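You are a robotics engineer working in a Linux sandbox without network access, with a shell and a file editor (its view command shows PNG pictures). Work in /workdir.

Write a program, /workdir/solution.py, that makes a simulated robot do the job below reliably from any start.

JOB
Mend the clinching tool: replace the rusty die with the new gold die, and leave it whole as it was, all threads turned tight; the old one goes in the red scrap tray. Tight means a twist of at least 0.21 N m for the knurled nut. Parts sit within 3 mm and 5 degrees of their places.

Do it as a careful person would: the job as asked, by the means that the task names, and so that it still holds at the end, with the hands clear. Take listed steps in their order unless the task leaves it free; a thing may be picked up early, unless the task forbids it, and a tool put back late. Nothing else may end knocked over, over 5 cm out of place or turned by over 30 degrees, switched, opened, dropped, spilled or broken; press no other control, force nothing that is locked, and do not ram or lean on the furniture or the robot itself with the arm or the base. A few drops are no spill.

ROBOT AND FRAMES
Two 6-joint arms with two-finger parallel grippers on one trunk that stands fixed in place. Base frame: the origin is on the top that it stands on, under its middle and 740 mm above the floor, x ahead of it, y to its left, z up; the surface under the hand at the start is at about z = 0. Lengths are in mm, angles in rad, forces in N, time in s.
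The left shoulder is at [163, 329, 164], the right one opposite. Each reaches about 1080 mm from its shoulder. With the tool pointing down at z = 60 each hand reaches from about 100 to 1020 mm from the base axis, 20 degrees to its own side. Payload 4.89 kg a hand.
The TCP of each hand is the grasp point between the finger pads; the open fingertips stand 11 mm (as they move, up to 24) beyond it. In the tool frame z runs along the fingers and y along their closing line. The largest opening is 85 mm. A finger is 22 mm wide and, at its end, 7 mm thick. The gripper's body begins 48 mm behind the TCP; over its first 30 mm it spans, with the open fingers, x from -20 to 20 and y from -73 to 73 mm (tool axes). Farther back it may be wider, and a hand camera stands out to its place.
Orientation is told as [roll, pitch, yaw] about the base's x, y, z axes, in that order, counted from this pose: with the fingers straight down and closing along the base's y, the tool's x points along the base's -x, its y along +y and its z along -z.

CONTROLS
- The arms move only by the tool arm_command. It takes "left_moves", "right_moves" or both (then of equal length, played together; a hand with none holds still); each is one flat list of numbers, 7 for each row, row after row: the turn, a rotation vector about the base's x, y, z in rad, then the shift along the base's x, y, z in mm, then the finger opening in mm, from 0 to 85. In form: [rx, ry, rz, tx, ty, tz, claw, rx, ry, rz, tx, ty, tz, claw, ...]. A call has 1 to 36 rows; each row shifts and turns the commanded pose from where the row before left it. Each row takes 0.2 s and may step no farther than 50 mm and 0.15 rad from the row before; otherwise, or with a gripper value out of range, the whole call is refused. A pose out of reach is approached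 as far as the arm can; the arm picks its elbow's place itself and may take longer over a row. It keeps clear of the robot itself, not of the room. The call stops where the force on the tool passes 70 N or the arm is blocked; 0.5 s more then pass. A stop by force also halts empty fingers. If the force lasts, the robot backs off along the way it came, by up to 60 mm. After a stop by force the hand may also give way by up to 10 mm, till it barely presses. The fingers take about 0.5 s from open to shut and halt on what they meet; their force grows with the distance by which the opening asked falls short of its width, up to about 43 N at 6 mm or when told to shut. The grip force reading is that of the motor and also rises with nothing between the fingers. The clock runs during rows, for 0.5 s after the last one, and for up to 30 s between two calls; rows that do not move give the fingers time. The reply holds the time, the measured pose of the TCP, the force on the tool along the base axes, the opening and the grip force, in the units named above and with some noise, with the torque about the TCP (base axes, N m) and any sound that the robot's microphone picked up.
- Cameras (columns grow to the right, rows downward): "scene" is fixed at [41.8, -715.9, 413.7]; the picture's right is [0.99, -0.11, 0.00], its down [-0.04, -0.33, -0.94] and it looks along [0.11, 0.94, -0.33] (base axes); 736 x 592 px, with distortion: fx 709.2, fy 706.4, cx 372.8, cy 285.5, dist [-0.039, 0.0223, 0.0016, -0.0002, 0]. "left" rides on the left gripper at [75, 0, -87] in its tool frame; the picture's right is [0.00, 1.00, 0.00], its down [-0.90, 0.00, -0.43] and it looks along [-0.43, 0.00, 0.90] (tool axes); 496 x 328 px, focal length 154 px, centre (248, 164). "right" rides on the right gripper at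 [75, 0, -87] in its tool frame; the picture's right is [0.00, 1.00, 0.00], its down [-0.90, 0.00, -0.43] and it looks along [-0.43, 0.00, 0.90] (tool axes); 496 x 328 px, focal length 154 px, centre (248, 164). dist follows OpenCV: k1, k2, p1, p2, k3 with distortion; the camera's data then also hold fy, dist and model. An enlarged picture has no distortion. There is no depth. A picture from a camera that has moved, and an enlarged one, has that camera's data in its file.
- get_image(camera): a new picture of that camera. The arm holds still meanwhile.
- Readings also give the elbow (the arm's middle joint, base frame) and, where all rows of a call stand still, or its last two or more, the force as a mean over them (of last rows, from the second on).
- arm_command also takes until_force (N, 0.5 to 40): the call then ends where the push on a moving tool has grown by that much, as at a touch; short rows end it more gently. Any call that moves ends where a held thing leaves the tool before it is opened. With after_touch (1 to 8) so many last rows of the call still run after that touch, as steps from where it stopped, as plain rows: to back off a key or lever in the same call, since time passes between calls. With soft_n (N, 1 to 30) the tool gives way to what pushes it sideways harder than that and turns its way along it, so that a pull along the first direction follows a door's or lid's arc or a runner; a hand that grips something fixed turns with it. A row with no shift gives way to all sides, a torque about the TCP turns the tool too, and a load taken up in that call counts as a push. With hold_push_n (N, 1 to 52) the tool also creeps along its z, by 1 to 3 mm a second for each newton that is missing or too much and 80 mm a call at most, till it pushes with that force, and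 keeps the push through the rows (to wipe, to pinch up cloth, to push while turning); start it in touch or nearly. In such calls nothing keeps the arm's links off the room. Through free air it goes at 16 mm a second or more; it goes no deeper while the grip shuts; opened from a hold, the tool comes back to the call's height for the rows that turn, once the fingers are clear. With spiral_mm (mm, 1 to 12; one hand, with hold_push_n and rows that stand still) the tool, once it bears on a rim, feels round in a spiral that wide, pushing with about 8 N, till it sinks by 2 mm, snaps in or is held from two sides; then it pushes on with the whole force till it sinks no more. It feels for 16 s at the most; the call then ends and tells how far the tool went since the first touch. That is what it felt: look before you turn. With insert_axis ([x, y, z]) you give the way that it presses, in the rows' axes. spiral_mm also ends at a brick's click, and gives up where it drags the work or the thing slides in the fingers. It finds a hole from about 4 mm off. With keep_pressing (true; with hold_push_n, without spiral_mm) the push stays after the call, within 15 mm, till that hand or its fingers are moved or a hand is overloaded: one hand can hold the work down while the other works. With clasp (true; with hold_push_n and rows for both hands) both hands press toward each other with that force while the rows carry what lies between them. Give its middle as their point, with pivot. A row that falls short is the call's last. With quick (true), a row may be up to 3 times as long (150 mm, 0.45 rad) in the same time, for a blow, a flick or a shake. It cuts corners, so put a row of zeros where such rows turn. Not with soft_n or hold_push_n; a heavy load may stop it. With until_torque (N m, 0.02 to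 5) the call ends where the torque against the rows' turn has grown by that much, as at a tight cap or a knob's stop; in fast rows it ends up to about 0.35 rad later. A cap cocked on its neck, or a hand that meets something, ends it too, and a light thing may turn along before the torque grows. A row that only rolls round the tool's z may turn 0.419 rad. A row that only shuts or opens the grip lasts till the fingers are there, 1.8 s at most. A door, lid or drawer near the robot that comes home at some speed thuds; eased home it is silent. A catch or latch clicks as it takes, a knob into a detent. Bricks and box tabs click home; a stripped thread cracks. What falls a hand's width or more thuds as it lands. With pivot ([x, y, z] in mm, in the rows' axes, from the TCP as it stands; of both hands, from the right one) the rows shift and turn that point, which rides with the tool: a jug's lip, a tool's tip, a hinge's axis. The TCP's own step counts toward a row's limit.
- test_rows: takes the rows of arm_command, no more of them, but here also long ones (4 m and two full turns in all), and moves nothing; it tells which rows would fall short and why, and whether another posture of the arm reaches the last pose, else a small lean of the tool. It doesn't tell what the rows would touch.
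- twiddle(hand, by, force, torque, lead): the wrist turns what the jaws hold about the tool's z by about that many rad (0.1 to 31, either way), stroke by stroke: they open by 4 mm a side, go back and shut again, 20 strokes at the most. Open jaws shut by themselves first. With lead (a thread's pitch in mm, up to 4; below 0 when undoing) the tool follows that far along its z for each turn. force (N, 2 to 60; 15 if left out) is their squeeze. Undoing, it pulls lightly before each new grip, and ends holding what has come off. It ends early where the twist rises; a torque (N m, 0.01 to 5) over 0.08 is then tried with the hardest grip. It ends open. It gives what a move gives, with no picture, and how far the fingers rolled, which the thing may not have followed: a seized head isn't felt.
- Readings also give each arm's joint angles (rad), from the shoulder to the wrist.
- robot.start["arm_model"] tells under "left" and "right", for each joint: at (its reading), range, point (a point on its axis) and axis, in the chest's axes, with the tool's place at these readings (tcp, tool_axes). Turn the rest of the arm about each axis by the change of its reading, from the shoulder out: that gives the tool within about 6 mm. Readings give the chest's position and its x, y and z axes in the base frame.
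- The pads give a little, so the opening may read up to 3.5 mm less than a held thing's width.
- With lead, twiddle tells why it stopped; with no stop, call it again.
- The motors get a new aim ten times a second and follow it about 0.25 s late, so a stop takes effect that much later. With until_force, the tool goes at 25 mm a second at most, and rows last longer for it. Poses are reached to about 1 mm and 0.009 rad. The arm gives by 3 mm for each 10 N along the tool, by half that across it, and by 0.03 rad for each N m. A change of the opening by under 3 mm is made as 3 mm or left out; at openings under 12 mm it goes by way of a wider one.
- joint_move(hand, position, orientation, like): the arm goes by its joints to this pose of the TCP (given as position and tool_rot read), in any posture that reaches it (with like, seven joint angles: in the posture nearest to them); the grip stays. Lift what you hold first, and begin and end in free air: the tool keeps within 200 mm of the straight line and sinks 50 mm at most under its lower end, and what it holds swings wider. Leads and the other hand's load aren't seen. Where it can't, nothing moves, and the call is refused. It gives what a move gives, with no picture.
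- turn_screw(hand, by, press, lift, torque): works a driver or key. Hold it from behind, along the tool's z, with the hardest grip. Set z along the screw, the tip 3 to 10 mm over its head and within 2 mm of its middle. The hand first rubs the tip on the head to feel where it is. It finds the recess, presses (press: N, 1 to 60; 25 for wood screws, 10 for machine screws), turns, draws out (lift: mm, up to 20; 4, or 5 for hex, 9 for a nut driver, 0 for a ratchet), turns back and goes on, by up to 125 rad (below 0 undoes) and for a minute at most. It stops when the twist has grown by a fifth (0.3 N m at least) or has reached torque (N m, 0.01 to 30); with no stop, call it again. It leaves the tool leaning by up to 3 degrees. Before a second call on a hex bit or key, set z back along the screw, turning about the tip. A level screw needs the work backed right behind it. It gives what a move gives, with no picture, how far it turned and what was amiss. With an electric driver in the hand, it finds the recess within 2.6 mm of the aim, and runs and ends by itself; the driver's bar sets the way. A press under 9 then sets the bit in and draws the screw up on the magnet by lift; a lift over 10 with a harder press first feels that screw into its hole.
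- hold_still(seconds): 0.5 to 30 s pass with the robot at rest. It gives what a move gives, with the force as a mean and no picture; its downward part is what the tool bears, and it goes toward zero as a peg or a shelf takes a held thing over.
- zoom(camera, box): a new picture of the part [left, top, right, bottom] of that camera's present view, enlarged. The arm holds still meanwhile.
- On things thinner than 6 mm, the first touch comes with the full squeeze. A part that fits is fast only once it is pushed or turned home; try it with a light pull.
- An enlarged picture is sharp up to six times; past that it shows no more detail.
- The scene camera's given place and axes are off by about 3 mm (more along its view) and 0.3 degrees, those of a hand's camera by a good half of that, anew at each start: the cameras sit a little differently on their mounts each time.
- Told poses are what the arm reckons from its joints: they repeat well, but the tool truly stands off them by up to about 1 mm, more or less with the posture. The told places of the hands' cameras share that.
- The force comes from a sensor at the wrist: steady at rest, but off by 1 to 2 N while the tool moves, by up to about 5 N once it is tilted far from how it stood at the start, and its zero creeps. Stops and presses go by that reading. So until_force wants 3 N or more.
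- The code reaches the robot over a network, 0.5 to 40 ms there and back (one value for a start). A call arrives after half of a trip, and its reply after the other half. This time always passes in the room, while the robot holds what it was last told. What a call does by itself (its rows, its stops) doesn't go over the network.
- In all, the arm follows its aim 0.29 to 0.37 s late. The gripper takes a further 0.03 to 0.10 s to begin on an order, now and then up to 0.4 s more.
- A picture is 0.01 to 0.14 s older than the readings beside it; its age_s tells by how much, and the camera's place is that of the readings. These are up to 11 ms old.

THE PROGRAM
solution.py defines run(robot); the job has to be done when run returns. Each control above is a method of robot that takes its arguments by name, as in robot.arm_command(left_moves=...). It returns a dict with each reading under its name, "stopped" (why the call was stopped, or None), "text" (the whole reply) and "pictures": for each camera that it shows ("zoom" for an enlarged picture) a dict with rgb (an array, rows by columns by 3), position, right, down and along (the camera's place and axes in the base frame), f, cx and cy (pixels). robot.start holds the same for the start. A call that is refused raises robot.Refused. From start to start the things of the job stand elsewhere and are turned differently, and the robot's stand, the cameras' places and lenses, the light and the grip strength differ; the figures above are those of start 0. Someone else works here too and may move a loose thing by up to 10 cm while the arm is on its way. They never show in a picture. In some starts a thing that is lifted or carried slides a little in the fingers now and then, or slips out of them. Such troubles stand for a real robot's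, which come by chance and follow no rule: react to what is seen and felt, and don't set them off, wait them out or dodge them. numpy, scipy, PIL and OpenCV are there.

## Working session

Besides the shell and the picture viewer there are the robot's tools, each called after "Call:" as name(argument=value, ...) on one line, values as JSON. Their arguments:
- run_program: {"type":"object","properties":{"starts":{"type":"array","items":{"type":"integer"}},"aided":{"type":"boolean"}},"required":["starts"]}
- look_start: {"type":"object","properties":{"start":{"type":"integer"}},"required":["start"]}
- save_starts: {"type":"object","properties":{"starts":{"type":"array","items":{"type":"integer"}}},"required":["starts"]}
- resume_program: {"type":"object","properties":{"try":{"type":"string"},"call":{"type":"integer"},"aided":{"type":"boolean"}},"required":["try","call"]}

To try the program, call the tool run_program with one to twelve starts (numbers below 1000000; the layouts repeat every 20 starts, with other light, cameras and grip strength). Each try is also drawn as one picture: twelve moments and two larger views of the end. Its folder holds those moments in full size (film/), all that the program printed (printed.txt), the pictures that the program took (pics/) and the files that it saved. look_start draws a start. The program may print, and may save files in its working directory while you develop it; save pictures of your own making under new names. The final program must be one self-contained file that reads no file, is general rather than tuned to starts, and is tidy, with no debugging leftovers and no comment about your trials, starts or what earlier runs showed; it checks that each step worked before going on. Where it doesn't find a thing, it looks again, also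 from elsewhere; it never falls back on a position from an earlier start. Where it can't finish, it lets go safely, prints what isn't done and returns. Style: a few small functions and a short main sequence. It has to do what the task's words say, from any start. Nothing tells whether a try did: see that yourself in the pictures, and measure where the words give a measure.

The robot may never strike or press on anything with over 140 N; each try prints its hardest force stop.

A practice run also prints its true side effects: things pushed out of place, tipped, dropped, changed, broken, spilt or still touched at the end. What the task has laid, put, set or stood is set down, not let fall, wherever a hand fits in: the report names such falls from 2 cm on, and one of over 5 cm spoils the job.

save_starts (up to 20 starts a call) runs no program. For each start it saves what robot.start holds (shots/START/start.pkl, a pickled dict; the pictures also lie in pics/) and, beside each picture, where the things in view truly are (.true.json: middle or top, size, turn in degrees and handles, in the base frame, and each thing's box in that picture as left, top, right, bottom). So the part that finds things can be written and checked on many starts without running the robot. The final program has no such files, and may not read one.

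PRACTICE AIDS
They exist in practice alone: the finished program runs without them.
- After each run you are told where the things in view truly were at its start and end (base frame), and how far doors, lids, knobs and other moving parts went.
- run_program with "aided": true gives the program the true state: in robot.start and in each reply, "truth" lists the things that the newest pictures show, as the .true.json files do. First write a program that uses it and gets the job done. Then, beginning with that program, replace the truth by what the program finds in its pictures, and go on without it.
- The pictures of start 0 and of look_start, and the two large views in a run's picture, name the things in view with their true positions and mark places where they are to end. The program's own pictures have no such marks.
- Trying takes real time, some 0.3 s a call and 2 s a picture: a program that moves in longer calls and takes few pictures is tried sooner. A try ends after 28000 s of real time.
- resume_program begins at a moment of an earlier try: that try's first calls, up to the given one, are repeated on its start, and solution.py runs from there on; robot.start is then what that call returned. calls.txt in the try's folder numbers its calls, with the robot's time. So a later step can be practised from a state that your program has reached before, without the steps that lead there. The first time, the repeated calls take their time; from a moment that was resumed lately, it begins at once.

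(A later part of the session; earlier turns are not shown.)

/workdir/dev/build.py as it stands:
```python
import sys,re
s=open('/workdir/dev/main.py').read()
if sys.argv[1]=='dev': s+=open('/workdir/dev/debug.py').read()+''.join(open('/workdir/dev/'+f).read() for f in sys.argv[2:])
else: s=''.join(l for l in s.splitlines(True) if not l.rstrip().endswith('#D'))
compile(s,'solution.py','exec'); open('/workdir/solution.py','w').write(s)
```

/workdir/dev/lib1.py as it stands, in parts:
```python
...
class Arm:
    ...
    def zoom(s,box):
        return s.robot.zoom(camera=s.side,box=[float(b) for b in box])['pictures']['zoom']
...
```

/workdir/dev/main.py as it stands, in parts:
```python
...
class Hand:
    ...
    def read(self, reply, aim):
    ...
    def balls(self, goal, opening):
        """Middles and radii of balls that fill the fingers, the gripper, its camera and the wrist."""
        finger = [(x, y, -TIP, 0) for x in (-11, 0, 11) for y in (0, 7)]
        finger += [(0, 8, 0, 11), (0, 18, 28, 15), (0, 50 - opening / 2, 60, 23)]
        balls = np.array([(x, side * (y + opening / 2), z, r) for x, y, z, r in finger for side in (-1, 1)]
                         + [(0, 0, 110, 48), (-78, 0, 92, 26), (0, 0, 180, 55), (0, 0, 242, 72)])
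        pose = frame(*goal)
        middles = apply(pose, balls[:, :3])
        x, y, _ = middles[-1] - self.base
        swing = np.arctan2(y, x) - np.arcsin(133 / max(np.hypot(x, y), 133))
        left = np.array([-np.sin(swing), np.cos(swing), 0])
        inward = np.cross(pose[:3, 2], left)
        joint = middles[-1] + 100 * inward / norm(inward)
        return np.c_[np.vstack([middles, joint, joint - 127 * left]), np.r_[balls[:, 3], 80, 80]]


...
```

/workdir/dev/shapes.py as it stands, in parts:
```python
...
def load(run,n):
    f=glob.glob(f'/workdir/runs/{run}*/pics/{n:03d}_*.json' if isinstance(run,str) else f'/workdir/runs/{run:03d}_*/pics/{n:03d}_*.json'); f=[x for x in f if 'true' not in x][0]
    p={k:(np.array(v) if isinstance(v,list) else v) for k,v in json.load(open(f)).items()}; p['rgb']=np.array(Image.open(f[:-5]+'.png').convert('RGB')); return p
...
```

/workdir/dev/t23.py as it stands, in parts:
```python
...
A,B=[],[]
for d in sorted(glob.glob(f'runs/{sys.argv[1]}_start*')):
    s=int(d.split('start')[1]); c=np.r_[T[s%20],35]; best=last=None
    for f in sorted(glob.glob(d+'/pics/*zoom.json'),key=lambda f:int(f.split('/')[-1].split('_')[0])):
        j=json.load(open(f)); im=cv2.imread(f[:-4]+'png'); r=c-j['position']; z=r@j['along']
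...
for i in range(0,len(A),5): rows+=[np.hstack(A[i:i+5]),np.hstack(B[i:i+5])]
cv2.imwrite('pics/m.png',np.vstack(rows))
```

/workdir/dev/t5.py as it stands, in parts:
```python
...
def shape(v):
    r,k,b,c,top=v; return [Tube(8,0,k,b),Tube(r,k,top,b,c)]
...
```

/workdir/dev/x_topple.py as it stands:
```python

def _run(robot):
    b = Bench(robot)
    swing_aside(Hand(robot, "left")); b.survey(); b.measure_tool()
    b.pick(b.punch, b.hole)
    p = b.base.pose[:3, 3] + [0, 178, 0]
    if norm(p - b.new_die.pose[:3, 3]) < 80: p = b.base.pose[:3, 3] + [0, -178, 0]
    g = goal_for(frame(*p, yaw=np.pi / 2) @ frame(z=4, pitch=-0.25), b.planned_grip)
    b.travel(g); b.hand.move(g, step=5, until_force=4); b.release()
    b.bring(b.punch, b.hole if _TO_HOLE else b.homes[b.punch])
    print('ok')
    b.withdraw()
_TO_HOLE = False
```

```bash
cd /workdir && sed -n 17,33p runs/035_start211/log.txt | cut -c1-260; echo; sed -n 15,40p runs/035_start105/log.txt | cut -c1-260; echo; sed -n 15,40p runs/035_start102/log.txt | cut -c1-260; sed -n 40,50p runs/035_start211/calls.txt | cut -c1-300
```

```text
[59s #31] blobs punch [(232, 268, 0.6)]
[70s #39] examine punch [231.  301.2   4.3] yaw -85.7 tilt 78 r 0.61  ([231.0, 274.0], -9.0, -97.0, 78)
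[78s #43] pick punch lean 0.7 at [232.17 248.47  55.65  -0.     0.66  -1.55]
[78s #44] measure punch [230.5 301.3   4.6] yaw -88.0 tilt 78 r 0.53 d [-0.49  0.15  0.  ] rot [-0.    0.    0.01] ([231.0, 274.0], -9.0, -97.0, 78)
[82s #48] drag punch True [-0.42  0.91  0.  ] (np.int64(2), array([242.63, 230.67,  41.96,   0.  ,  -0.  ,   1.57]))
[100s #55] TROUBLE the fingers did not get round the punch
[104s #59] blobs punch [(230, 298, 0.4)]
[114s #67] examine punch [230.2 332.7   4.7] yaw -85.6 tilt 78 r 0.58  ([229.0, 306.0], -11.0, -128.0, 78)
[123s #71] pick punch lean 0.7 at [229.   279.73  55.65  -0.     0.66  -1.59]
[123s #72] measure punch [229.7 333.2   4.6] yaw -90.4 tilt 78 r 0.49 d [-0.55  0.57  0.  ] rot [-0.    0.    0.01] ([229.0, 306.0], -11.0, -128.0, 78)
[127s #75] gripped at [229.5 280.1  28.3] yaw -1.57 off [ 0.2 -0.3  0. ] w 27.6 F [ 1.6  0.4 -0.6] T 0.16 
[128s #76] lifted at [229.4 280.2  45.9] yaw -1.57  w 27.6 F [ 1.6  1.1 -2.6] T 0.13 
[128s #79] travel 28 [[229, 280, 95], [240, 298, 95], [250, 315, 95], [261, 333, 95], [271, 350, 95], [282, 368, 97], [292, 386, 97]]
[130s #80]   ! ['stopped in row 4 (right hand): the held thing left the tool; the commanded pose is now the measured one']
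[132s #82] TROUBLE the punch slipped
[137s #86] blobs punch [(234, 349, 0.3)]
[147s #94] examine punch [229.3 383.5   5.2] yaw -94.4 tilt 78 r 0.58  ([231.0, 356.0], -14.0, -155.0, 78)

[49s #47] lifted at [280.5 146.9 167.4] yaw 1.58  w 28.1 F [-0.1  0.5 -1.4] T -0.03 
[49s #48] travel 10 [[281, 147, 167], [280, 218, 154], [280, 289, 94]]
[61s #56] blobs punch [(282, 310, 0.7)]
[72s #64] examine punch [278.  342.3   5.3] yaw -85.7 tilt 78 r 0.56  ([281.0, 315.0], -11.0, -117.0, 78)
[81s #68] pick punch lean 0.7 at [283.4  289.68  59.22  -0.     0.66  -1.47]
[81s #69] measure punch [278.5 342.7   4.6] yaw -84.5 tilt 78 r 0.47 d [0.5  0.42 0.  ] rot [ 0.    0.   -0.01] ([281.0, 315.0], -11.0, -117.0, 78)
[85s #73] drag punch True [-0.74  0.68  0.  ] (np.int64(2), array([301.48, 278.16,  41.96,   0.  ,  -0.  ,   1.57]))
[102s #80] TROUBLE the fingers did not get round the punch
[106s #84] blobs punch [(273, 337, 0.5)]
[117s #92] examine punch [270.3 371.1   5. ] yaw -85.7 tilt 78 r 0.55  ([272.0, 344.0], -11.0, -124.0, 78)
[125s #96] pick punch lean 0.7 at [273.46 318.32  55.8    0.     0.66  -1.51]
[125s #97] measure punch [270.2 371.6   4.6] yaw -86.4 tilt 78 r 0.48 d [-0.06  0.54  0.  ] rot [0. 0. 0.] ([272.0, 344.0], -11.0, -124.0, 78)
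[129s #101] drag punch True [-1.   -0.06  0.  ] (np.int64(2), array([298.22, 325.24,  41.96,   0.  ,  -0.  ,   1.57]))
[146s #108] TROUBLE the fingers did not get round the punch
[150s #112] blobs punch [(243, 342, 0.8)]
[161s #120] examine punch [251.4 373.1   5.2] yaw -102.8 tilt 78 r 0.53  ([243.0, 347.0], -11.0, -146.0, 78)
[174s #184] pick punch lean 1.36 at [237.04 328.6   54.71   0.     0.     1.26]
[174s #185] measure punch [251.6 373.4   4.6] yaw -107.8 tilt 78 r 0.44 d [0.18 0.35 0.  ] rot [ 0.   -0.   -0.01] ([243.0, 347.0], -11.0, -146.0, 78)
[179s #188] gripped at [237.  328.   30.2] yaw 1.26 off [ 0.1  0.2 -0.2] w 27.5 F [-0.6  0.9  0.9] T 0.01 
[180s #189] lifted at [237.  328.   42.1] yaw 1.26  w 27.5 F [-0.3  0.4 -1.3] T 0.0 
[180s #222] travel 23 [[237, 328, 42], [224, 299, 48], [212, 271, 54], [199, 242, 64], [187, 214, 54], [174, 185, 42]]
[188s #224] kept punch [169.4 124.2  16.7] yaw -89.6 tilt 78 r 0.43 d [-0.25  0.7  -0.  ] rot [0. 0. 0.] ([169.0, 152.0], 1.0, 53.0, 78)
[190s #226] lowered at [167.4 170.9  30.2] yaw -1.57 off [ 0.1  0.6 -0. ] w 27.5 F [-0.1  0.3 -0.1] T 0.04 STOP
[192s #229] measure punch [167.6 123.5   4.6] yaw 89.9 tilt 78 r 0.40 d [-0.45  0.63 -0.  ] rot [ 0.  0. -0.] ([167.0, 151.0], -11.0, 52.0, 78)
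[196s #233] blobs punch [(168, 156, 0.8)]
[207s #241] examine punch [167.4 123.5   5.3] yaw 88.0 tilt 78 r 0.49  ([167.0, 151.0], -11.0, 52.0, 78)

[51s #23] lifted at [280.   50.  165.4] yaw 1.57  w 27.9 F [ 0.   0.1 -1.2] T 0.0 
[51s #24] travel 17 [[280, 50, 166], [212, 50, 126], [218, 94, 96], [249, 153, 101], [280, 212, 78]]
[64s #32] blobs punch [(281, 218, 0.5)]
[75s #40] examine punch [281.4 254.6   4.1] yaw -85.7 tilt 78 r 0.61  ([281.0, 227.0], -9.0, -85.0, 78)
[84s #44] pick punch lean 0.7 at [280.4  201.76  55.71   0.     0.66  -1.58]
[84s #45] measure punch [281.4 254.9   4.6] yaw -90.5 tilt 78 r 0.50 d [-0.06  0.29 -0.  ] rot [-0.  0.  0.] ([281.0, 227.0], -9.0, -85.0, 78)
[88s #49] drag punch True [-0.94  0.33  0.  ] (np.int64(2), array([304.46, 198.57,  41.96,   0.  ,  -0.  ,   1.57]))
[106s #56] TROUBLE the fingers did not get round the punch
[110s #60] blobs punch [(250, 229, 0.6)]
[121s #68] examine punch [258.3 260.9   4.7] yaw -94.0 tilt 79 r 0.58  ([250.0, 234.0], -15.0, -28.0, 78)
[130s #72] pick punch lean 0.5 at [239.23 197.46 122.45  -0.     0.86  -1.86]
[130s #73] measure punch [258.2 261.    4.6] yaw -106.3 tilt 78 r 0.46 d [-0.09  0.22  0.  ] rot [-0.    0.    0.01] ([250.0, 234.0], -15.0, -28.0, 78)
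[138s #77] drag punch True [0.92 0.39 0.  ] (np.int64(2), array([221.73, 205.32,  41.96,   0.  ,  -0.  ,   1.57]))
[158s #85] TROUBLE the fingers did not get round the punch
[162s #89] blobs punch [(278, 246, 0.5)]
[172s #97] examine punch [273.5 281.3   4.2] yaw -85.8 tilt 78 r 0.62  ([277.0, 254.0], -15.0, -4.0, 78)
[181s #101] pick punch lean 0.7 at [280.08 229.02  55.68   0.     0.66  -1.44]
[181s #102] measure punch [273.4 281.3   4.6] yaw -82.7 tilt 78 r 0.48 d [-0.1   0.09  0.  ] rot [-0.  0.  0.] ([277.0, 254.0], -15.0, -4.0, 78)
[185s #105] gripped at [280.  229.4  28.4] yaw -1.44 off [-0.1  0.4  0.1] w 27.5 F [0.1 0.8 0.3] T -0.05 
[186s #106] lifted at [280.3 229.2  46.2] yaw -1.44  w 27.5 F [ 0.   0.7 -1.5] T -0.04 
[186s #109] travel 27 [[280, 229, 95], [291, 248, 95], [302, 266, 95], [312, 285, 95], [323, 304, 95], [334, 322, 96], [345, 341, 96]]
[193s #111] confirm parts block [361.  430.2   0. ] yaw 89.5  r 0.82 d [-0.32 -0.77  0.  ] rot [0. 0. 0.] ([360.0, 430.0], 0.0, -90.0, 0)
[193s #112] kept punch [362.5 355.2  38.8] yaw 29.4  r 0.39 d [ 0.8   0.22 -0.  ] rot [0. 0. 0.] ([362.0, 355.0], 39.0, 75.0, 0)
[193s #112] slid punch [362.8 355.3  39.1] yaw 29.4  r 0.66 d [1.22 0.17 0.04] rot [-0.    0.01 -0.  ] ([362.0, 355.0], 39.0, 75.0, 0)
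[198s #114] lowered at [348.3 348.1  60. ] yaw 0.51 off [-0.  -0.1 -0.2] w 27.5 F [ 1.5 -0.3  2.2] T 0.07 STOP
[200s #117] measure punch [360.4 355.1   5. ] yaw 89.5  r 0.47 d [ 0.01 -0.08  0.  ] rot [0. 0. 0.] ([359.0, 355.0], 5.0, 75.0, 0)
40 75.1 s test_rows
41 75.1 s test_rows
42 75.2 s test_rows
43 78.2 s arm_command
44 78.2 s zoom
45 79.3 s arm_command
46 80.9 s arm_command
47 82.0 s arm_command
48 82.2 s test_rows
49 82.4 s test_rows
50 89.8 s arm_command
```

```bash
cd /workdir && cat > solution.py <<'EOF'
def run(robot):
    s = robot.start
    print(s['right_position'], s['right_tool_rot'], s['right_width'], s['right_joint angles'], s['right_elbow'])
    for i in range(9):
        r = robot.arm_command(right_moves=[0,0,0,0,0,-3,42], until_force=8)
        print(r['right_position'], r['right_tool_rot'], r['right_wrist_force'], r['right_torque'], r['stopped'])
        if r['stopped']: break
    robot.get_image(camera='scene'); robot.get_image(camera='right')
EOF
```

```text
(no output)
```

Call:
resume_program(try="035_start211", call=45, aided=true)

```text
start 211: the program ran to its end; ended at 87 s after 11 calls; force stops 0; side effects: clinch nut0 is still touched; picture: runs/036_start211/film.png
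truly, at the start (base frame, mm): gold die middle [144.0, 238.0, 13.0], turned -143.0 degrees; guide bridge middle [230.0, 100.0, 53.0], turned -90.0 degrees; red spring sleeve middle [230.0, 100.0, 71.0], turned -90.0 degrees; punch middle [230.0, 100.0, 70.0], turned -90.0 degrees; knurled nut middle [230.0, 160.0, 65.0], turned -90.0 degrees; knurled nut middle [230.0, 40.0, 65.0], turned -90.0 degrees; red scrap tray top [297.0, -301.0, 4.0], turned -77.0 degrees; leaflet middle [433.0, 108.0, 133.0], turned -81.0 degrees; parts block middle [310.0, 480.0, 13.0], turned -90.0 degrees
truly, at the end (base frame, mm): gold die middle [144.0, 238.0, 13.0], turned -143.0 degrees; guide bridge middle [230.0, 100.0, 53.0], turned -90.0 degrees; punch middle [231.0, 274.0, 10.0], turned -97.0 degrees; knurled nut middle [230.0, 160.0, 65.0], turned -90.0 degrees; red scrap tray top [297.0, -301.0, 4.0], turned -77.0 degrees; leaflet middle [433.0, 108.0, 133.0], turned -81.0 degrees; parts block middle [310.0, 480.0, 13.0], turned -90.0 degrees
[232.5, 248.4, 55.5] [0.001, 0.663, -1.534] 41.6 [0.995, 0.579, 0.0, 1.979, 3.128, 1.211, 2.637] [181.0, -220.9, 520.1]
[232.6, 248.3, 52.4] [0.0, 0.661, -1.536] [1.9, 0.5, -0.6] [-0.02, 0.18, 0.16] None
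[232.3, 248.7, 49.1] [0.0, 0.661, -1.536] [2.2, 0.7, -0.9] [-0.01, 0.21, 0.19] None
[232.6, 248.6, 46.3] [0.001, 0.663, -1.534] [2.1, 0.5, -0.6] [-0.01, 0.2, 0.18] None
[232.5, 248.6, 43.3] [0.001, 0.663, -1.534] [2.0, 0.6, -1.3] [0.04, 0.19, 0.17] None
[232.7, 248.6, 40.4] [0.002, 0.662, -1.534] [1.9, 1.0, -0.6] [-0.06, 0.18, 0.17] None
[232.7, 248.1, 38.8] [0.0, 0.651, -1.535] [1.6, 0.6, 2.6] [-0.34, 0.16, 0.12] None
[232.2, 248.0, 38.1] [0.0, 0.641, -1.534] [3.3, -1.6, 7.8] [-0.74, 0.25, 0.25] None
[232.6, 247.4, 36.6] [0.0, 0.63, -1.534] [1.5, -2.9, 12.7] [-1.16, 0.21, 0.13] None
[232.8, 247.2, 35.9] [0.002, 0.618, -1.534] [1.6, -2.3, 17.3] [-1.58, 0.27, 0.18] None
```

```bash
cd /workdir && cp dev/main.py dev/main_v9.py && python3 - <<'EOF'
s=open('dev/main.py').read()
old='''                         + [(0, 0, 110, 48), (-78, 0, 92, 26), (0, 0, 180, 55), (0, 0, 242, 72)])
'''
new='''                         + [(50 * np.cos(a), 50 * np.sin(a), 86, 4) for a in np.linspace(-0.9, 0.9, 7)]
                         + [(0, 0, 110, 48), (-78, 0, 92, 26), (0, 0, 180, 55), (0, 0, 242, 72)])
'''
assert old in s
s=s.replace(old,new)
open('dev/main.py','w').write(s)
EOF
python3 dev/build.py dev x_topple.py
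```

```text
(no output)
```

Call:
run_program(starts=[211,105,102,110], aided=true)

```text
start 211: the program ran to its end; ended at 261 s after 395 calls; force stops 0; side effects: none; picture: runs/037_start211/film.png
truly, at the start (base frame, mm): gold die middle [144.0, 238.0, 13.0], turned -143.0 degrees; guide bridge middle [230.0, 100.0, 53.0], turned -90.0 degrees; red spring sleeve middle [230.0, 100.0, 71.0], turned -90.0 degrees; punch middle [230.0, 100.0, 70.0], turned -90.0 degrees; knurled nut middle [230.0, 160.0, 65.0], turned -90.0 degrees; knurled nut middle [230.0, 40.0, 65.0], turned -90.0 degrees; red scrap tray top [297.0, -301.0, 4.0], turned -77.0 degrees; leaflet middle [433.0, 108.0, 133.0], turned -81.0 degrees; parts block middle [310.0, 480.0, 13.0], turned -90.0 degrees
truly, at the end (base frame, mm): gold die middle [144.0, 238.0, 13.0], turned -143.0 degrees; guide bridge middle [230.0, 100.0, 53.0], turned -90.0 degrees; red spring sleeve middle [230.0, 100.0, 71.0], turned -90.0 degrees; punch middle [230.0, 100.0, 70.0], turned 63.0 degrees; knurled nut middle [230.0, 160.0, 65.0], turned -90.0 degrees; knurled nut middle [230.0, 40.0, 65.0], turned -90.0 degrees; red scrap tray top [297.0, -301.0, 4.0], turned -77.0 degrees; leaflet middle [433.0, 108.0, 133.0], turned -81.0 degrees
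Trying again: the punch slipped.
ok

start 105: the program ran to its end; ended at 188 s after 255 calls; force stops 0; side effects: none; picture: runs/037_start105/film.png
truly, at the start (base frame, mm): gold die middle [365.0, 273.0, 13.0], turned -151.0 degrees; guide bridge middle [280.0, 150.0, 53.0], turned -90.0 degrees; red spring sleeve middle [280.0, 150.0, 71.0], turned -90.0 degrees; punch middle [280.0, 150.0, 70.0], turned -90.0 degrees; knurled nut middle [280.0, 210.0, 65.0], turned -90.0 degrees; knurled nut middle [280.0, 90.0, 65.0], turned -90.0 degrees; red scrap tray top [270.0, -239.0, 4.0], turned -82.0 degrees; leaflet middle [518.0, 129.0, 133.0], turned -89.0 degrees; parts block middle [360.0, 530.0, 13.0], turned -90.0 degrees
truly, at the end (base frame, mm): gold die middle [365.0, 273.0, 13.0], turned -151.0 degrees; guide bridge middle [280.0, 150.0, 53.0], turned -90.0 degrees; red spring sleeve middle [280.0, 150.0, 71.0], turned -90.0 degrees; punch middle [280.0, 150.0, 70.0], turned 113.0 degrees; knurled nut middle [280.0, 210.0, 65.0], turned -90.0 degrees; knurled nut middle [280.0, 90.0, 65.0], turned -90.0 degrees; rusty die middle [280.0, 150.0, 27.0], turned -90.0 degrees; red scrap tray top [270.0, -239.0, 4.0], turned -82.0 degrees; leaflet middle [518.0, 129.0, 133.0], turned -89.0 degrees
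ok

start 102: the program ran to its end; ended at 131 s after 111 calls; force stops 0; side effects: none; picture: runs/037_start102/film.png
truly, at the start (base frame, mm): gold die middle [176.0, 104.0, 13.0], turned -127.0 degrees; guide bridge middle [280.0, 50.0, 53.0], turned -90.0 degrees; red spring sleeve middle [280.0, 50.0, 71.0], turned -90.0 degrees; punch middle [280.0, 50.0, 70.0], turned -90.0 degrees; knurled nut middle [280.0, 110.0, 65.0], turned -90.0 degrees; knurled nut middle [280.0, -10.0, 65.0], turned -90.0 degrees; red scrap tray top [418.0, -339.0, 4.0], turned -53.0 degrees; leaflet middle [483.0, 50.0, 133.0], turned -87.0 degrees; red scrap tray middle [418.0, -339.0, 18.0], turned -53.0 degrees
truly, at the end (base frame, mm): gold die middle [176.0, 104.0, 13.0], turned -127.0 degrees; guide bridge middle [280.0, 50.0, 53.0], turned -90.0 degrees; red spring sleeve middle [280.0, 50.0, 71.0], turned -90.0 degrees; punch middle [280.0, 50.0, 70.0], turned 12.0 degrees; knurled nut middle [280.0, 110.0, 65.0], turned -90.0 degrees; knurled nut middle [280.0, -10.0, 65.0], turned -90.0 degrees; red scrap tray top [418.0, -339.0, 4.0], turned -53.0 degrees; leaflet middle [483.0, 50.0, 133.0], turned -87.0 degrees
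ok

start 110: the program ran to its end; ended at 198 s after 1199 calls; force stops 0; side effects: none; picture: runs/037_start110/film.png
truly, at the start (base frame, mm): gold die middle [15.0, 276.0, 13.0], turned -108.0 degrees; guide bridge middle [180.0, 100.0, 53.0], turned -90.0 degrees; red spring sleeve middle [180.0, 100.0, 71.0], turned -90.0 degrees; punch middle [180.0, 100.0, 70.0], turned -90.0 degrees; knurled nut middle [180.0, 160.0, 65.0], turned -90.0 degrees; knurled nut middle [180.0, 40.0, 65.0], turned -90.0 degrees; parts block middle [260.0, 480.0, 13.0], turned -90.0 degrees; red scrap tray middle [218.0, -243.0, 18.0], turned -80.0 degrees; leaflet middle [375.0, 109.0, 133.0], turned -88.0 degrees
truly, at the end (base frame, mm): gold die middle [15.0, 276.0, 13.0], turned -108.0 degrees; guide bridge middle [180.0, 100.0, 53.0], turned -90.0 degrees; red spring sleeve middle [181.0, 100.0, 71.0], turned -90.0 degrees; punch middle [180.0, 100.0, 70.0], turned 103.0 degrees; knurled nut middle [180.0, 160.0, 65.0], turned -90.0 degrees; knurled nut middle [180.0, 40.0, 65.0], turned -90.0 degrees; leaflet middle [375.0, 109.0, 133.0], turned -88.0 degrees; red scrap tray middle [218.0, -243.0, 18.0], turned -80.0 degrees
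ok
```

```bash
cd /workdir && python3 dev/build.py final && cp solution.py dev/final_b.py && cp dev/main.py dev/main_v10.py && md5sum solution.py && wc -l solution.py && awk 'length>120' solution.py | wc -l && grep -n "note(\|log(\|state(\|dump(\|#D\|open(\|truth" solution.py; python3 -m pyflakes solution.py 2>&1 | head
```

```text
cab57494cbbd1cd543806bffc66f3fcb  solution.py
1092 solution.py
0
171:    red, green, blue = logs = np.log(cv2.GaussianBlur(pic["rgb"], (0, 0), 0.7) + 4.0).transpose(2, 0, 1)
224:        image = cv2.GaussianBlur(np.log(pic["rgb"].astype(np.float32) + 20), (0, 0), sigma)
650:            found += [(GRID[patches == k].mean(0), own[patches == k].mean() - abs(np.log(areas[k] / size)))
python3.13: No module named pyflakes
```

Call:
run_program(starts=[220,221,222,223,224,225,226,227,228,229])

```text
start 220: the program ran to its end; ended at 680 s after 510 calls; force stops 0; side effects: none; picture: runs/038_start220/film.png
truly, at the start (base frame, mm): guide bridge middle [180.0, 200.0, 53.0], turned -90.0 degrees; red spring sleeve middle [180.0, 200.0, 71.0], turned -90.0 degrees; punch middle [180.0, 200.0, 70.0], turned -90.0 degrees; knurled nut middle [180.0, 260.0, 65.0], turned -90.0 degrees; knurled nut middle [180.0, 140.0, 65.0], turned -90.0 degrees; red scrap tray top [167.0, -113.0, 4.0], turned -52.0 degrees; leaflet middle [489.0, 129.0, 133.0], turned -80.0 degrees; parts block middle [260.0, 580.0, 13.0], turned -90.0 degrees; red scrap tray middle [167.0, -113.0, 18.0], turned -52.0 degrees
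truly, at the end (base frame, mm): guide bridge middle [180.0, 200.0, 53.0], turned -90.0 degrees; red spring sleeve middle [180.0, 200.0, 71.0], turned -90.0 degrees; punch middle [180.0, 200.0, 70.0], turned -90.0 degrees; knurled nut middle [180.0, 260.0, 64.0], turned -29.0 degrees; knurled nut middle [180.0, 140.0, 64.0], turned -27.0 degrees; leaflet middle [489.0, 129.0, 133.0], turned -80.0 degrees; red scrap tray middle [167.0, -113.0, 18.0], turned -52.0 degrees
Trying again: the fingers did not get the gold die.
The first nut is tight at 0.37 N m.
The second nut is tight at 0.36 N m.
The tool is mended.

start 221: the program ran to its end; ended at 652 s after 436 calls; force stops 0; side effects: none; picture: runs/038_start221/film.png
truly, at the start (base frame, mm): gold die middle [391.0, 78.0, 13.0], turned -149.0 degrees; guide bridge middle [280.0, 50.0, 53.0], turned -90.0 degrees; red spring sleeve middle [280.0, 50.0, 71.0], turned -90.0 degrees; punch middle [280.0, 50.0, 70.0], turned -90.0 degrees; knurled nut middle [280.0, 110.0, 65.0], turned -90.0 degrees; knurled nut middle [280.0, -10.0, 65.0], turned -90.0 degrees; red scrap tray top [332.0, -213.0, 4.0], turned -122.0 degrees; leaflet middle [589.0, -23.0, 133.0], turned -80.0 degrees; red scrap tray middle [332.0, -213.0, 18.0], turned -122.0 degrees; parts block middle [360.0, 430.0, 13.0], turned -90.0 degrees
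truly, at the end (base frame, mm): gold die middle [280.0, 50.0, 27.0], turned -149.0 degrees; guide bridge middle [279.0, 51.0, 53.0], turned -90.0 degrees; red spring sleeve middle [279.0, 52.0, 71.0], turned -90.0 degrees; punch middle [279.0, 50.0, 70.0], turned -90.0 degrees; knurled nut middle [280.0, 110.0, 64.0], turned -28.0 degrees; knurled nut middle [280.0, -10.0, 64.0], turned -28.0 degrees; rusty die middle [332.0, -214.0, 17.0], turned -63.0 degrees; red scrap tray top [332.0, -213.0, 4.0], turned -122.0 degrees; leaflet middle [589.0, -23.0, 133.0], turned -80.0 degrees; red scrap tray middle [332.0, -213.0, 18.0], turned -122.0 degrees
The first nut is tight at 0.42 N m.
The second nut is tight at 0.41 N m.
The tool is mended.

start 222: the program ran to its end; ended at 622 s after 423 calls; force stops 0; side effects: none; picture: runs/038_start222/film.png
truly, at the start (base frame, mm): guide bridge middle [280.0, 50.0, 53.0], turned -90.0 degrees; red spring sleeve middle [280.0, 50.0, 71.0], turned -90.0 degrees; punch middle [280.0, 50.0, 70.0], turned -90.0 degrees; knurled nut middle [280.0, 110.0, 65.0], turned -90.0 degrees; knurled nut middle [280.0, -10.0, 65.0], turned -90.0 degrees; rusty die middle [280.0, 50.0, 27.0], turned -90.0 degrees; red scrap tray top [418.0, -339.0, 4.0], turned -53.0 degrees; leaflet middle [483.0, 50.0, 133.0], turned -87.0 degrees; red scrap tray middle [418.0, -339.0, 18.0], turned -53.0 degrees
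truly, at the end (base frame, mm): gold die middle [280.0, 50.0, 27.0], turned -126.0 degrees; guide bridge middle [280.0, 50.0, 53.0], turned -90.0 degrees; red spring sleeve middle [280.0, 50.0, 71.0], turned -90.0 degrees; punch middle [280.0, 50.0, 70.0], turned -90.0 degrees; knurled nut middle [280.0, 110.0, 64.0], turned -29.0 degrees; knurled nut middle [280.0, -10.0, 64.0], turned -32.0 degrees; rusty die middle [419.0, -339.0, 17.0], turned -114.0 degrees; leaflet middle [483.0, 50.0, 133.0], turned -87.0 degrees
The first nut is tight at 0.42 N m.
The second nut is tight at 0.40 N m.
The tool is mended.

start 223: the program ran to its end; ended at 666 s after 447 calls; force stops 0; side effects: none; picture: runs/038_start223/film.png
truly, at the start (base frame, mm): gold die middle [144.0, 168.0, 13.0], turned 145.0 degrees; guide bridge middle [280.0, 100.0, 53.0], turned -90.0 degrees; red spring sleeve middle [280.0, 100.0, 71.0], turned -90.0 degrees; punch middle [280.0, 100.0, 70.0], turned -90.0 degrees; knurled nut middle [280.0, 160.0, 65.0], turned -90.0 degrees; knurled nut middle [280.0, 40.0, 65.0], turned -90.0 degrees; rusty die middle [280.0, 100.0, 27.0], turned -90.0 degrees; leaflet middle [540.0, 63.0, 133.0], turned -104.0 degrees; parts block middle [360.0, 480.0, 13.0], turned -90.0 degrees
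truly, at the end (base frame, mm): gold die middle [280.0, 100.0, 27.0], turned 145.0 degrees; guide bridge middle [280.0, 100.0, 53.0], turned 90.0 degrees; red spring sleeve middle [280.0, 100.0, 71.0], turned -90.0 degrees; punch middle [280.0, 100.0, 70.0], turned -90.0 degrees; knurled nut middle [280.0, 160.0, 64.0], turned -28.0 degrees; knurled nut middle [280.0, 40.0, 64.0], turned -27.0 degrees; leaflet middle [540.0, 63.0, 133.0], turned -104.0 degrees; red scrap tray middle [260.0, -182.0, 18.0], turned -97.0 degrees
Trying again: the bridge slipped.
The first nut is tight at 0.41 N m.
The second nut is tight at 0.39 N m.
The tool is mended.

start 224: the program ran to its end; ended at 628 s after 460 calls; force stops 0; side effects: none; picture: runs/038_start224/film.png
truly, at the start (base frame, mm): guide bridge middle [280.0, 0.0, 53.0], turned -90.0 degrees; red spring sleeve middle [280.0, 0.0, 71.0], turned -90.0 degrees; punch middle [280.0, 0.0, 70.0], turned -90.0 degrees; knurled nut middle [280.0, 60.0, 65.0], turned -90.0 degrees; knurled nut middle [280.0, -60.0, 65.0], turned -90.0 degrees; red scrap tray top [285.0, -351.0, 4.0], turned -91.0 degrees; leaflet middle [575.0, -41.0, 133.0], turned -101.0 degrees; parts block middle [360.0, 380.0, 13.0], turned -90.0 degrees
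truly, at the end (base frame, mm): guide bridge middle [280.0, -1.0, 53.0], turned -90.0 degrees; red spring sleeve middle [281.0, -1.0, 71.0], turned -89.0 degrees; punch middle [280.0, -1.0, 70.0], turned -89.0 degrees; knurled nut middle [280.0, 60.0, 64.0], turned -28.0 degrees; knurled nut middle [280.0, -60.0, 64.0], turned -26.0 degrees; rusty die middle [286.0, -350.0, 17.0], turned -45.0 degrees; red scrap tray top [285.0, -351.0, 4.0], turned -91.0 degrees; leaflet middle [575.0, -41.0, 133.0], turned -101.0 degrees; red scrap tray middle [285.0, -351.0, 18.0], turned -91.0 degrees
The first nut is tight at 0.37 N m.
The second nut is tight at 0.40 N m.
The tool is mended.

start 225: the program ran to its end; ended at 660 s after 474 calls; force stops 0; side effects: none; picture: runs/038_start225/film.png
truly, at the start (base frame, mm): gold die middle [365.0, 273.0, 13.0], turned -151.0 degrees; guide bridge middle [280.0, 150.0, 53.0], turned -90.0 degrees; red spring sleeve middle [280.0, 150.0, 71.0], turned -90.0 degrees; punch middle [280.0, 150.0, 70.0], turned -90.0 degrees; knurled nut middle [280.0, 210.0, 65.0], turned -90.0 degrees; knurled nut middle [280.0, 90.0, 65.0], turned -90.0 degrees; rusty die middle [280.0, 150.0, 27.0], turned -90.0 degrees; leaflet middle [519.0, 129.0, 133.0], turned -89.0 degrees; parts block middle [360.0, 530.0, 13.0], turned -90.0 degrees; red scrap tray middle [270.0, -239.0, 18.0], turned -82.0 degrees
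truly, at the end (base frame, mm): gold die middle [280.0, 150.0, 27.0], turned -120.0 degrees; guide bridge middle [280.0, 151.0, 53.0], turned -90.0 degrees; red spring sleeve middle [280.0, 151.0, 71.0], turned -90.0 degrees; punch middle [280.0, 150.0, 70.0], turned -90.0 degrees; knurled nut middle [280.0, 210.0, 64.0], turned -29.0 degrees; knurled nut middle [280.0, 90.0, 64.0], turned -27.0 degrees; rusty die middle [273.0, -238.0, 17.0], turned -132.0 degrees; red scrap tray top [270.0, -239.0, 4.0], turned -82.0 degrees; leaflet middle [519.0, 129.0, 133.0], turned -89.0 degrees
The first nut is tight at 0.37 N m.
The second nut is tight at 0.40 N m.
The tool is mended.

start 226: the program ran to its end; ended at 632 s after 474 calls; force stops 0; side effects: none; picture: runs/038_start226/film.png
truly, at the start (base frame, mm): gold die middle [421.0, 174.0, 13.0], turned -71.0 degrees; guide bridge middle [280.0, 150.0, 53.0], turned -90.0 degrees; red spring sleeve middle [280.0, 150.0, 71.0], turned -90.0 degrees; punch middle [280.0, 150.0, 70.0], turned -90.0 degrees; knurled nut middle [280.0, 210.0, 65.0], turned -90.0 degrees; knurled nut middle [280.0, 90.0, 65.0], turned -90.0 degrees; red scrap tray top [297.0, -169.0, 4.0], turned -103.0 degrees; leaflet middle [570.0, 28.0, 133.0], turned -87.0 degrees; parts block middle [360.0, 530.0, 13.0], turned -90.0 degrees; red scrap tray middle [297.0, -169.0, 18.0], turned -103.0 degrees
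truly, at the end (base frame, mm): gold die middle [280.0, 150.0, 27.0], turned -41.0 degrees; guide bridge middle [279.0, 150.0, 53.0], turned -90.0 degrees; red spring sleeve middle [280.0, 150.0, 71.0], turned -90.0 degrees; punch middle [280.0, 151.0, 70.0], turned -90.0 degrees; knurled nut middle [280.0, 210.0, 64.0], turned -28.0 degrees; knurled nut middle [280.0, 90.0, 64.0], turned -34.0 degrees; rusty die middle [297.0, -169.0, 17.0], turned -42.0 degrees; red scrap tray top [297.0, -169.0, 4.0], turned -103.0 degrees; leaflet middle [570.0, 28.0, 133.0], turned -87.0 degrees; red scrap tray middle [297.0, -169.0, 18.0], turned -103.0 degrees
The first nut is tight at 0.42 N m.
The second nut is tight at 0.38 N m.
The tool is mended.

start 227: the program ran to its end; ended at 662 s after 503 calls; force stops 0; side effects: none; picture: runs/038_start227/film.png
truly, at the start (base frame, mm): gold die middle [309.0, 302.0, 13.0], turned -117.0 degrees; guide bridge middle [230.0, 150.0, 53.0], turned -90.0 degrees; red spring sleeve middle [230.0, 150.0, 71.0], turned -90.0 degrees; punch middle [230.0, 150.0, 70.0], turned -90.0 degrees; knurled nut middle [230.0, 210.0, 65.0], turned -90.0 degrees; knurled nut middle [230.0, 90.0, 65.0], turned -90.0 degrees; red scrap tray top [329.0, -191.0, 4.0], turned -81.0 degrees; parts block middle [310.0, 530.0, 13.0], turned -90.0 degrees; leaflet middle [530.0, 225.0, 133.0], turned -78.0 degrees; red scrap tray middle [329.0, -191.0, 18.0], turned -81.0 degrees
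truly, at the end (base frame, mm): gold die middle [230.0, 150.0, 27.0], turned -117.0 degrees; guide bridge middle [230.0, 150.0, 53.0], turned -90.0 degrees; red spring sleeve middle [230.0, 150.0, 71.0], turned -89.0 degrees; punch middle [230.0, 150.0, 70.0], turned -90.0 degrees; knurled nut middle [230.0, 210.0, 64.0], turned -27.0 degrees; knurled nut middle [230.0, 90.0, 64.0], turned -30.0 degrees; rusty die middle [330.0, -192.0, 17.0], turned -147.0 degrees; red scrap tray top [330.0, -191.0, 4.0], turned -81.0 degrees; leaflet middle [530.0, 225.0, 133.0], turned -78.0 degrees; red scrap tray middle [330.0, -191.0, 18.0], turned -81.0 degrees
Trying again: the bridge slipped.
The first nut is tight at 0.40 N m.
The second nut is tight at 0.38 N m.
The tool is mended.

start 228: the program ran to its end; ended at 758 s after 527 calls; force stops 0; side effects: none; picture: runs/038_start228/film.png
truly, at the start (base frame, mm): gold die middle [219.0, 259.0, 13.0], turned 77.0 degrees; guide bridge middle [280.0, 100.0, 53.0], turned -90.0 degrees; red spring sleeve middle [280.0, 100.0, 71.0], turned -90.0 degrees; punch middle [280.0, 100.0, 70.0], turned -90.0 degrees; knurled nut middle [280.0, 160.0, 65.0], turned -90.0 degrees; knurled nut middle [280.0, 40.0, 65.0], turned -90.0 degrees; red scrap tray top [276.0, -143.0, 4.0], turned -53.0 degrees; leaflet middle [561.0, 209.0, 133.0], turned -78.0 degrees; parts block middle [360.0, 480.0, 13.0], turned -90.0 degrees; red scrap tray middle [276.0, -143.0, 18.0], turned -53.0 degrees
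truly, at the end (base frame, mm): gold die middle [280.0, 100.0, 27.0], turned 77.0 degrees; guide bridge middle [280.0, 101.0, 53.0], turned -90.0 degrees; red spring sleeve middle [280.0, 101.0, 71.0], turned -88.0 degrees; punch middle [280.0, 101.0, 70.0], turned 13.0 degrees; knurled nut middle [280.0, 160.0, 64.0], turned -31.0 degrees; knurled nut middle [280.0, 40.0, 64.0], turned -28.0 degrees; rusty die middle [277.0, -142.0, 17.0], turned -113.0 degrees; red scrap tray top [276.0, -143.0, 4.0], turned -53.0 degrees; red scrap tray middle [276.0, -143.0, 18.0], turned -53.0 degrees; leaflet middle [563.0, 209.0, 133.0], turned -77.0 degrees
The first nut is tight at 0.36 N m.
The second nut is tight at 0.36 N m.
Trying again: the punch slipped.
Trying again: the punch slipped.
The tool is mended.

start 229: the program ran to its end; ended at 658 s after 476 calls; force stops 0; side effects: none; picture: runs/038_start229/film.png
truly, at the start (base frame, mm): guide bridge middle [230.0, 100.0, 53.0], turned -90.0 degrees; red spring sleeve middle [230.0, 100.0, 71.0], turned -90.0 degrees; punch middle [230.0, 100.0, 70.0], turned -90.0 degrees; knurled nut middle [230.0, 160.0, 65.0], turned -90.0 degrees; knurled nut middle [230.0, 40.0, 65.0], turned -90.0 degrees; red scrap tray top [171.0, -257.0, 4.0], turned -58.0 degrees; leaflet middle [454.0, 65.0, 133.0], turned -85.0 degrees; parts block middle [310.0, 480.0, 13.0], turned -90.0 degrees
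truly, at the end (base frame, mm): guide bridge middle [231.0, 100.0, 53.0], turned -90.0 degrees; red spring sleeve middle [230.0, 100.0, 71.0], turned -90.0 degrees; punch middle [230.0, 101.0, 70.0], turned -90.0 degrees; knurled nut middle [230.0, 160.0, 64.0], turned -26.0 degrees; knurled nut middle [230.0, 40.0, 64.0], turned -31.0 degrees; rusty die middle [169.0, -258.0, 17.0], turned 1.0 degrees; red scrap tray top [171.0, -257.0, 4.0], turned -58.0 degrees; leaflet middle [454.0, 65.0, 133.0], turned -85.0 degrees; red scrap tray middle [171.0, -257.0, 18.0], turned -58.0 degrees
The first nut is tight at 0.42 N m.
The second nut is tight at 0.39 N m.
The tool is mended.
```

```bash
cd /workdir && cat > dev/t24.py <<'EOF'
# for each run: the last close picture of the tool's middle before the bridge goes on, and the last close picture in the tray
import json,sys,glob,cv2,numpy as np
T={0:(180,200),1:(280,50),2:(280,50),3:(280,100),4:(280,0),5:(280,150),6:(280,150),7:(230,150),8:(280,100),9:(230,100),10:(180,100),11:(230,100),12:(180,150),13:(180,0),14:(280,0),15:(230,100),16:(180,150),17:(280,100),18:(280,0),19:(180,0)}
A,B,C=[],[],[]
for d in sorted(glob.glob(f'runs/{sys.argv[1]}_start*')):
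    s=int(d.split('start')[1]); c=np.r_[T[s%20],27]; best=last=tray=None
    for f in sorted(glob.glob(d+'/pics/*zoom.json'),key=lambda f:int(f.split('/')[-1].split('_')[0])):
        j=json.load(open(f)); im=cv2.imread(f[:-4]+'png'); r=c-j['position']; z=r@j['along']
        u,v=j['cx']+j['f']*(r@j['right'])/z, j['cy']+j['f']*(r@j['down'])/z; h,w=im.shape[:2]
        last=im
        m=im.reshape(-1,3).astype(float)
        if j['f']>300 and ((m[:,2]>1.7*m[:,1])&(m[:,2]>1.5*m[:,0])).mean()>.45 and j['position'][1]<c[1]-100: tray=im
        if abs(u-w/2)<.08*w and abs(v-h/2)<.12*h and j['f']>400:
            p=im[int(v)-60:int(v)+60,int(u)-60:int(u)+60].reshape(-1,3).astype(float)
            if ((p[:,1]>1.6*p[:,0])&(p[:,1]>.6*p[:,2])).mean()>.35: best=im
    for L,im in ((A,best),(B,tray),(C,last)):
        im=cv2.resize(im if im is not None else last*0,(240,160)); cv2.putText(im,str(s),(4,18),0,.6,(0,255,255),2); L.append(im)
rows=[]
for i in range(0,len(A),5): rows+=[np.hstack(L[i:i+5]) for L in (A,B,C)]
cv2.imwrite('pics/m.png',np.vstack(rows))
EOF
python3 dev/t24.py 038
```

```text
(no output)
```

View /workdir/pics/m.png

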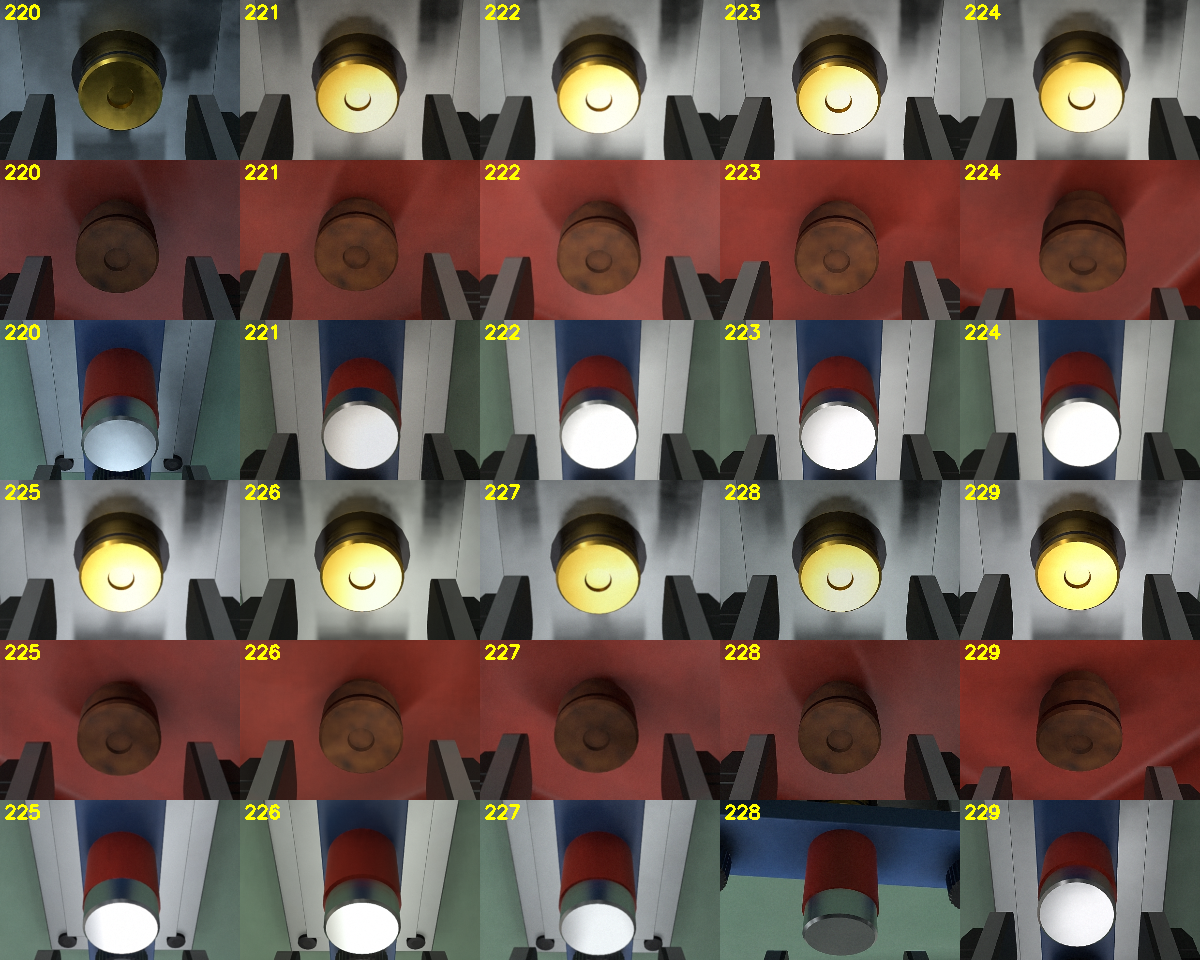

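View /workdir/runs/038_start220/film.png

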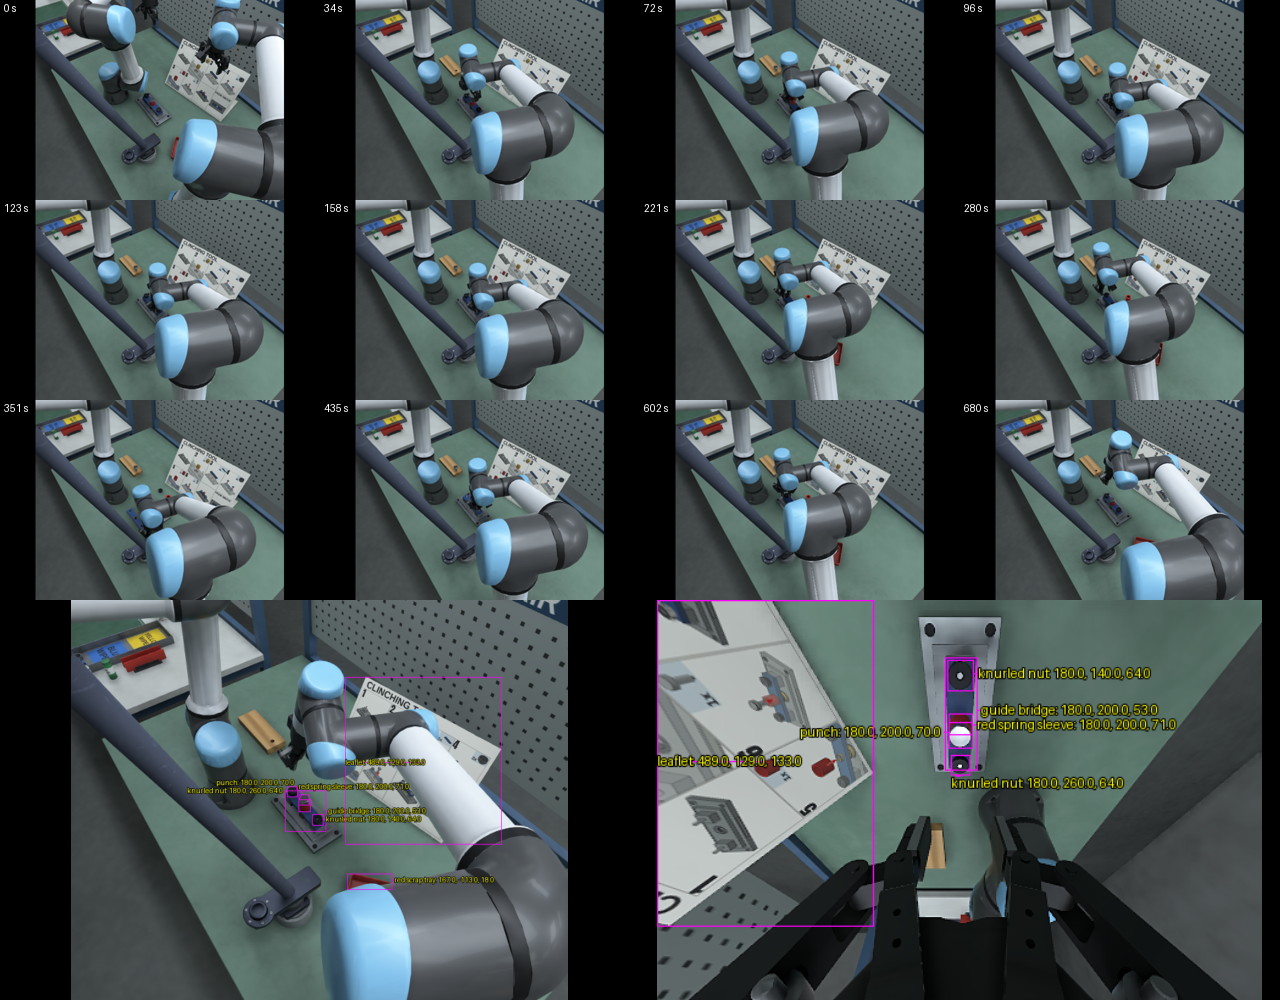

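```bash
cd /workdir && cat > dev/t25.py <<'EOF'
import sys,glob,cv2,numpy as np,json
d,a,b=sys.argv[1],int(sys.argv[2]),int(sys.argv[3])
fs=[f for f in sorted(glob.glob(f'runs/{d}/pics/*zoom.png'),key=lambda f:int(f.split('/')[-1].split('_')[0]))][a:b or None]
ims=[]
for f in fs:
    j=json.load(open(f[:-3]+'json'))
    im=cv2.resize(cv2.imread(f),(300,200)); cv2.putText(im,f.split('/')[-1][:4]+str(np.round(j['position']).astype(int).tolist()),(4,16),0,.5,(0,255,255),1); ims.append(im)
while len(ims)%4: ims.append(ims[0]*0)
cv2.imwrite(sys.argv[4],np.vstack([np.hstack(ims[i:i+4]) for i in range(0,len(ims),4)]))
EOF
ls runs/038_start220/pics/*zoom.png | wc -l; python3 dev/t25.py 038_start220 22 34 pics/m220.png; python3 dev/t25.py 038_start228 -20 0 pics/m228.png
```

```text
48
```

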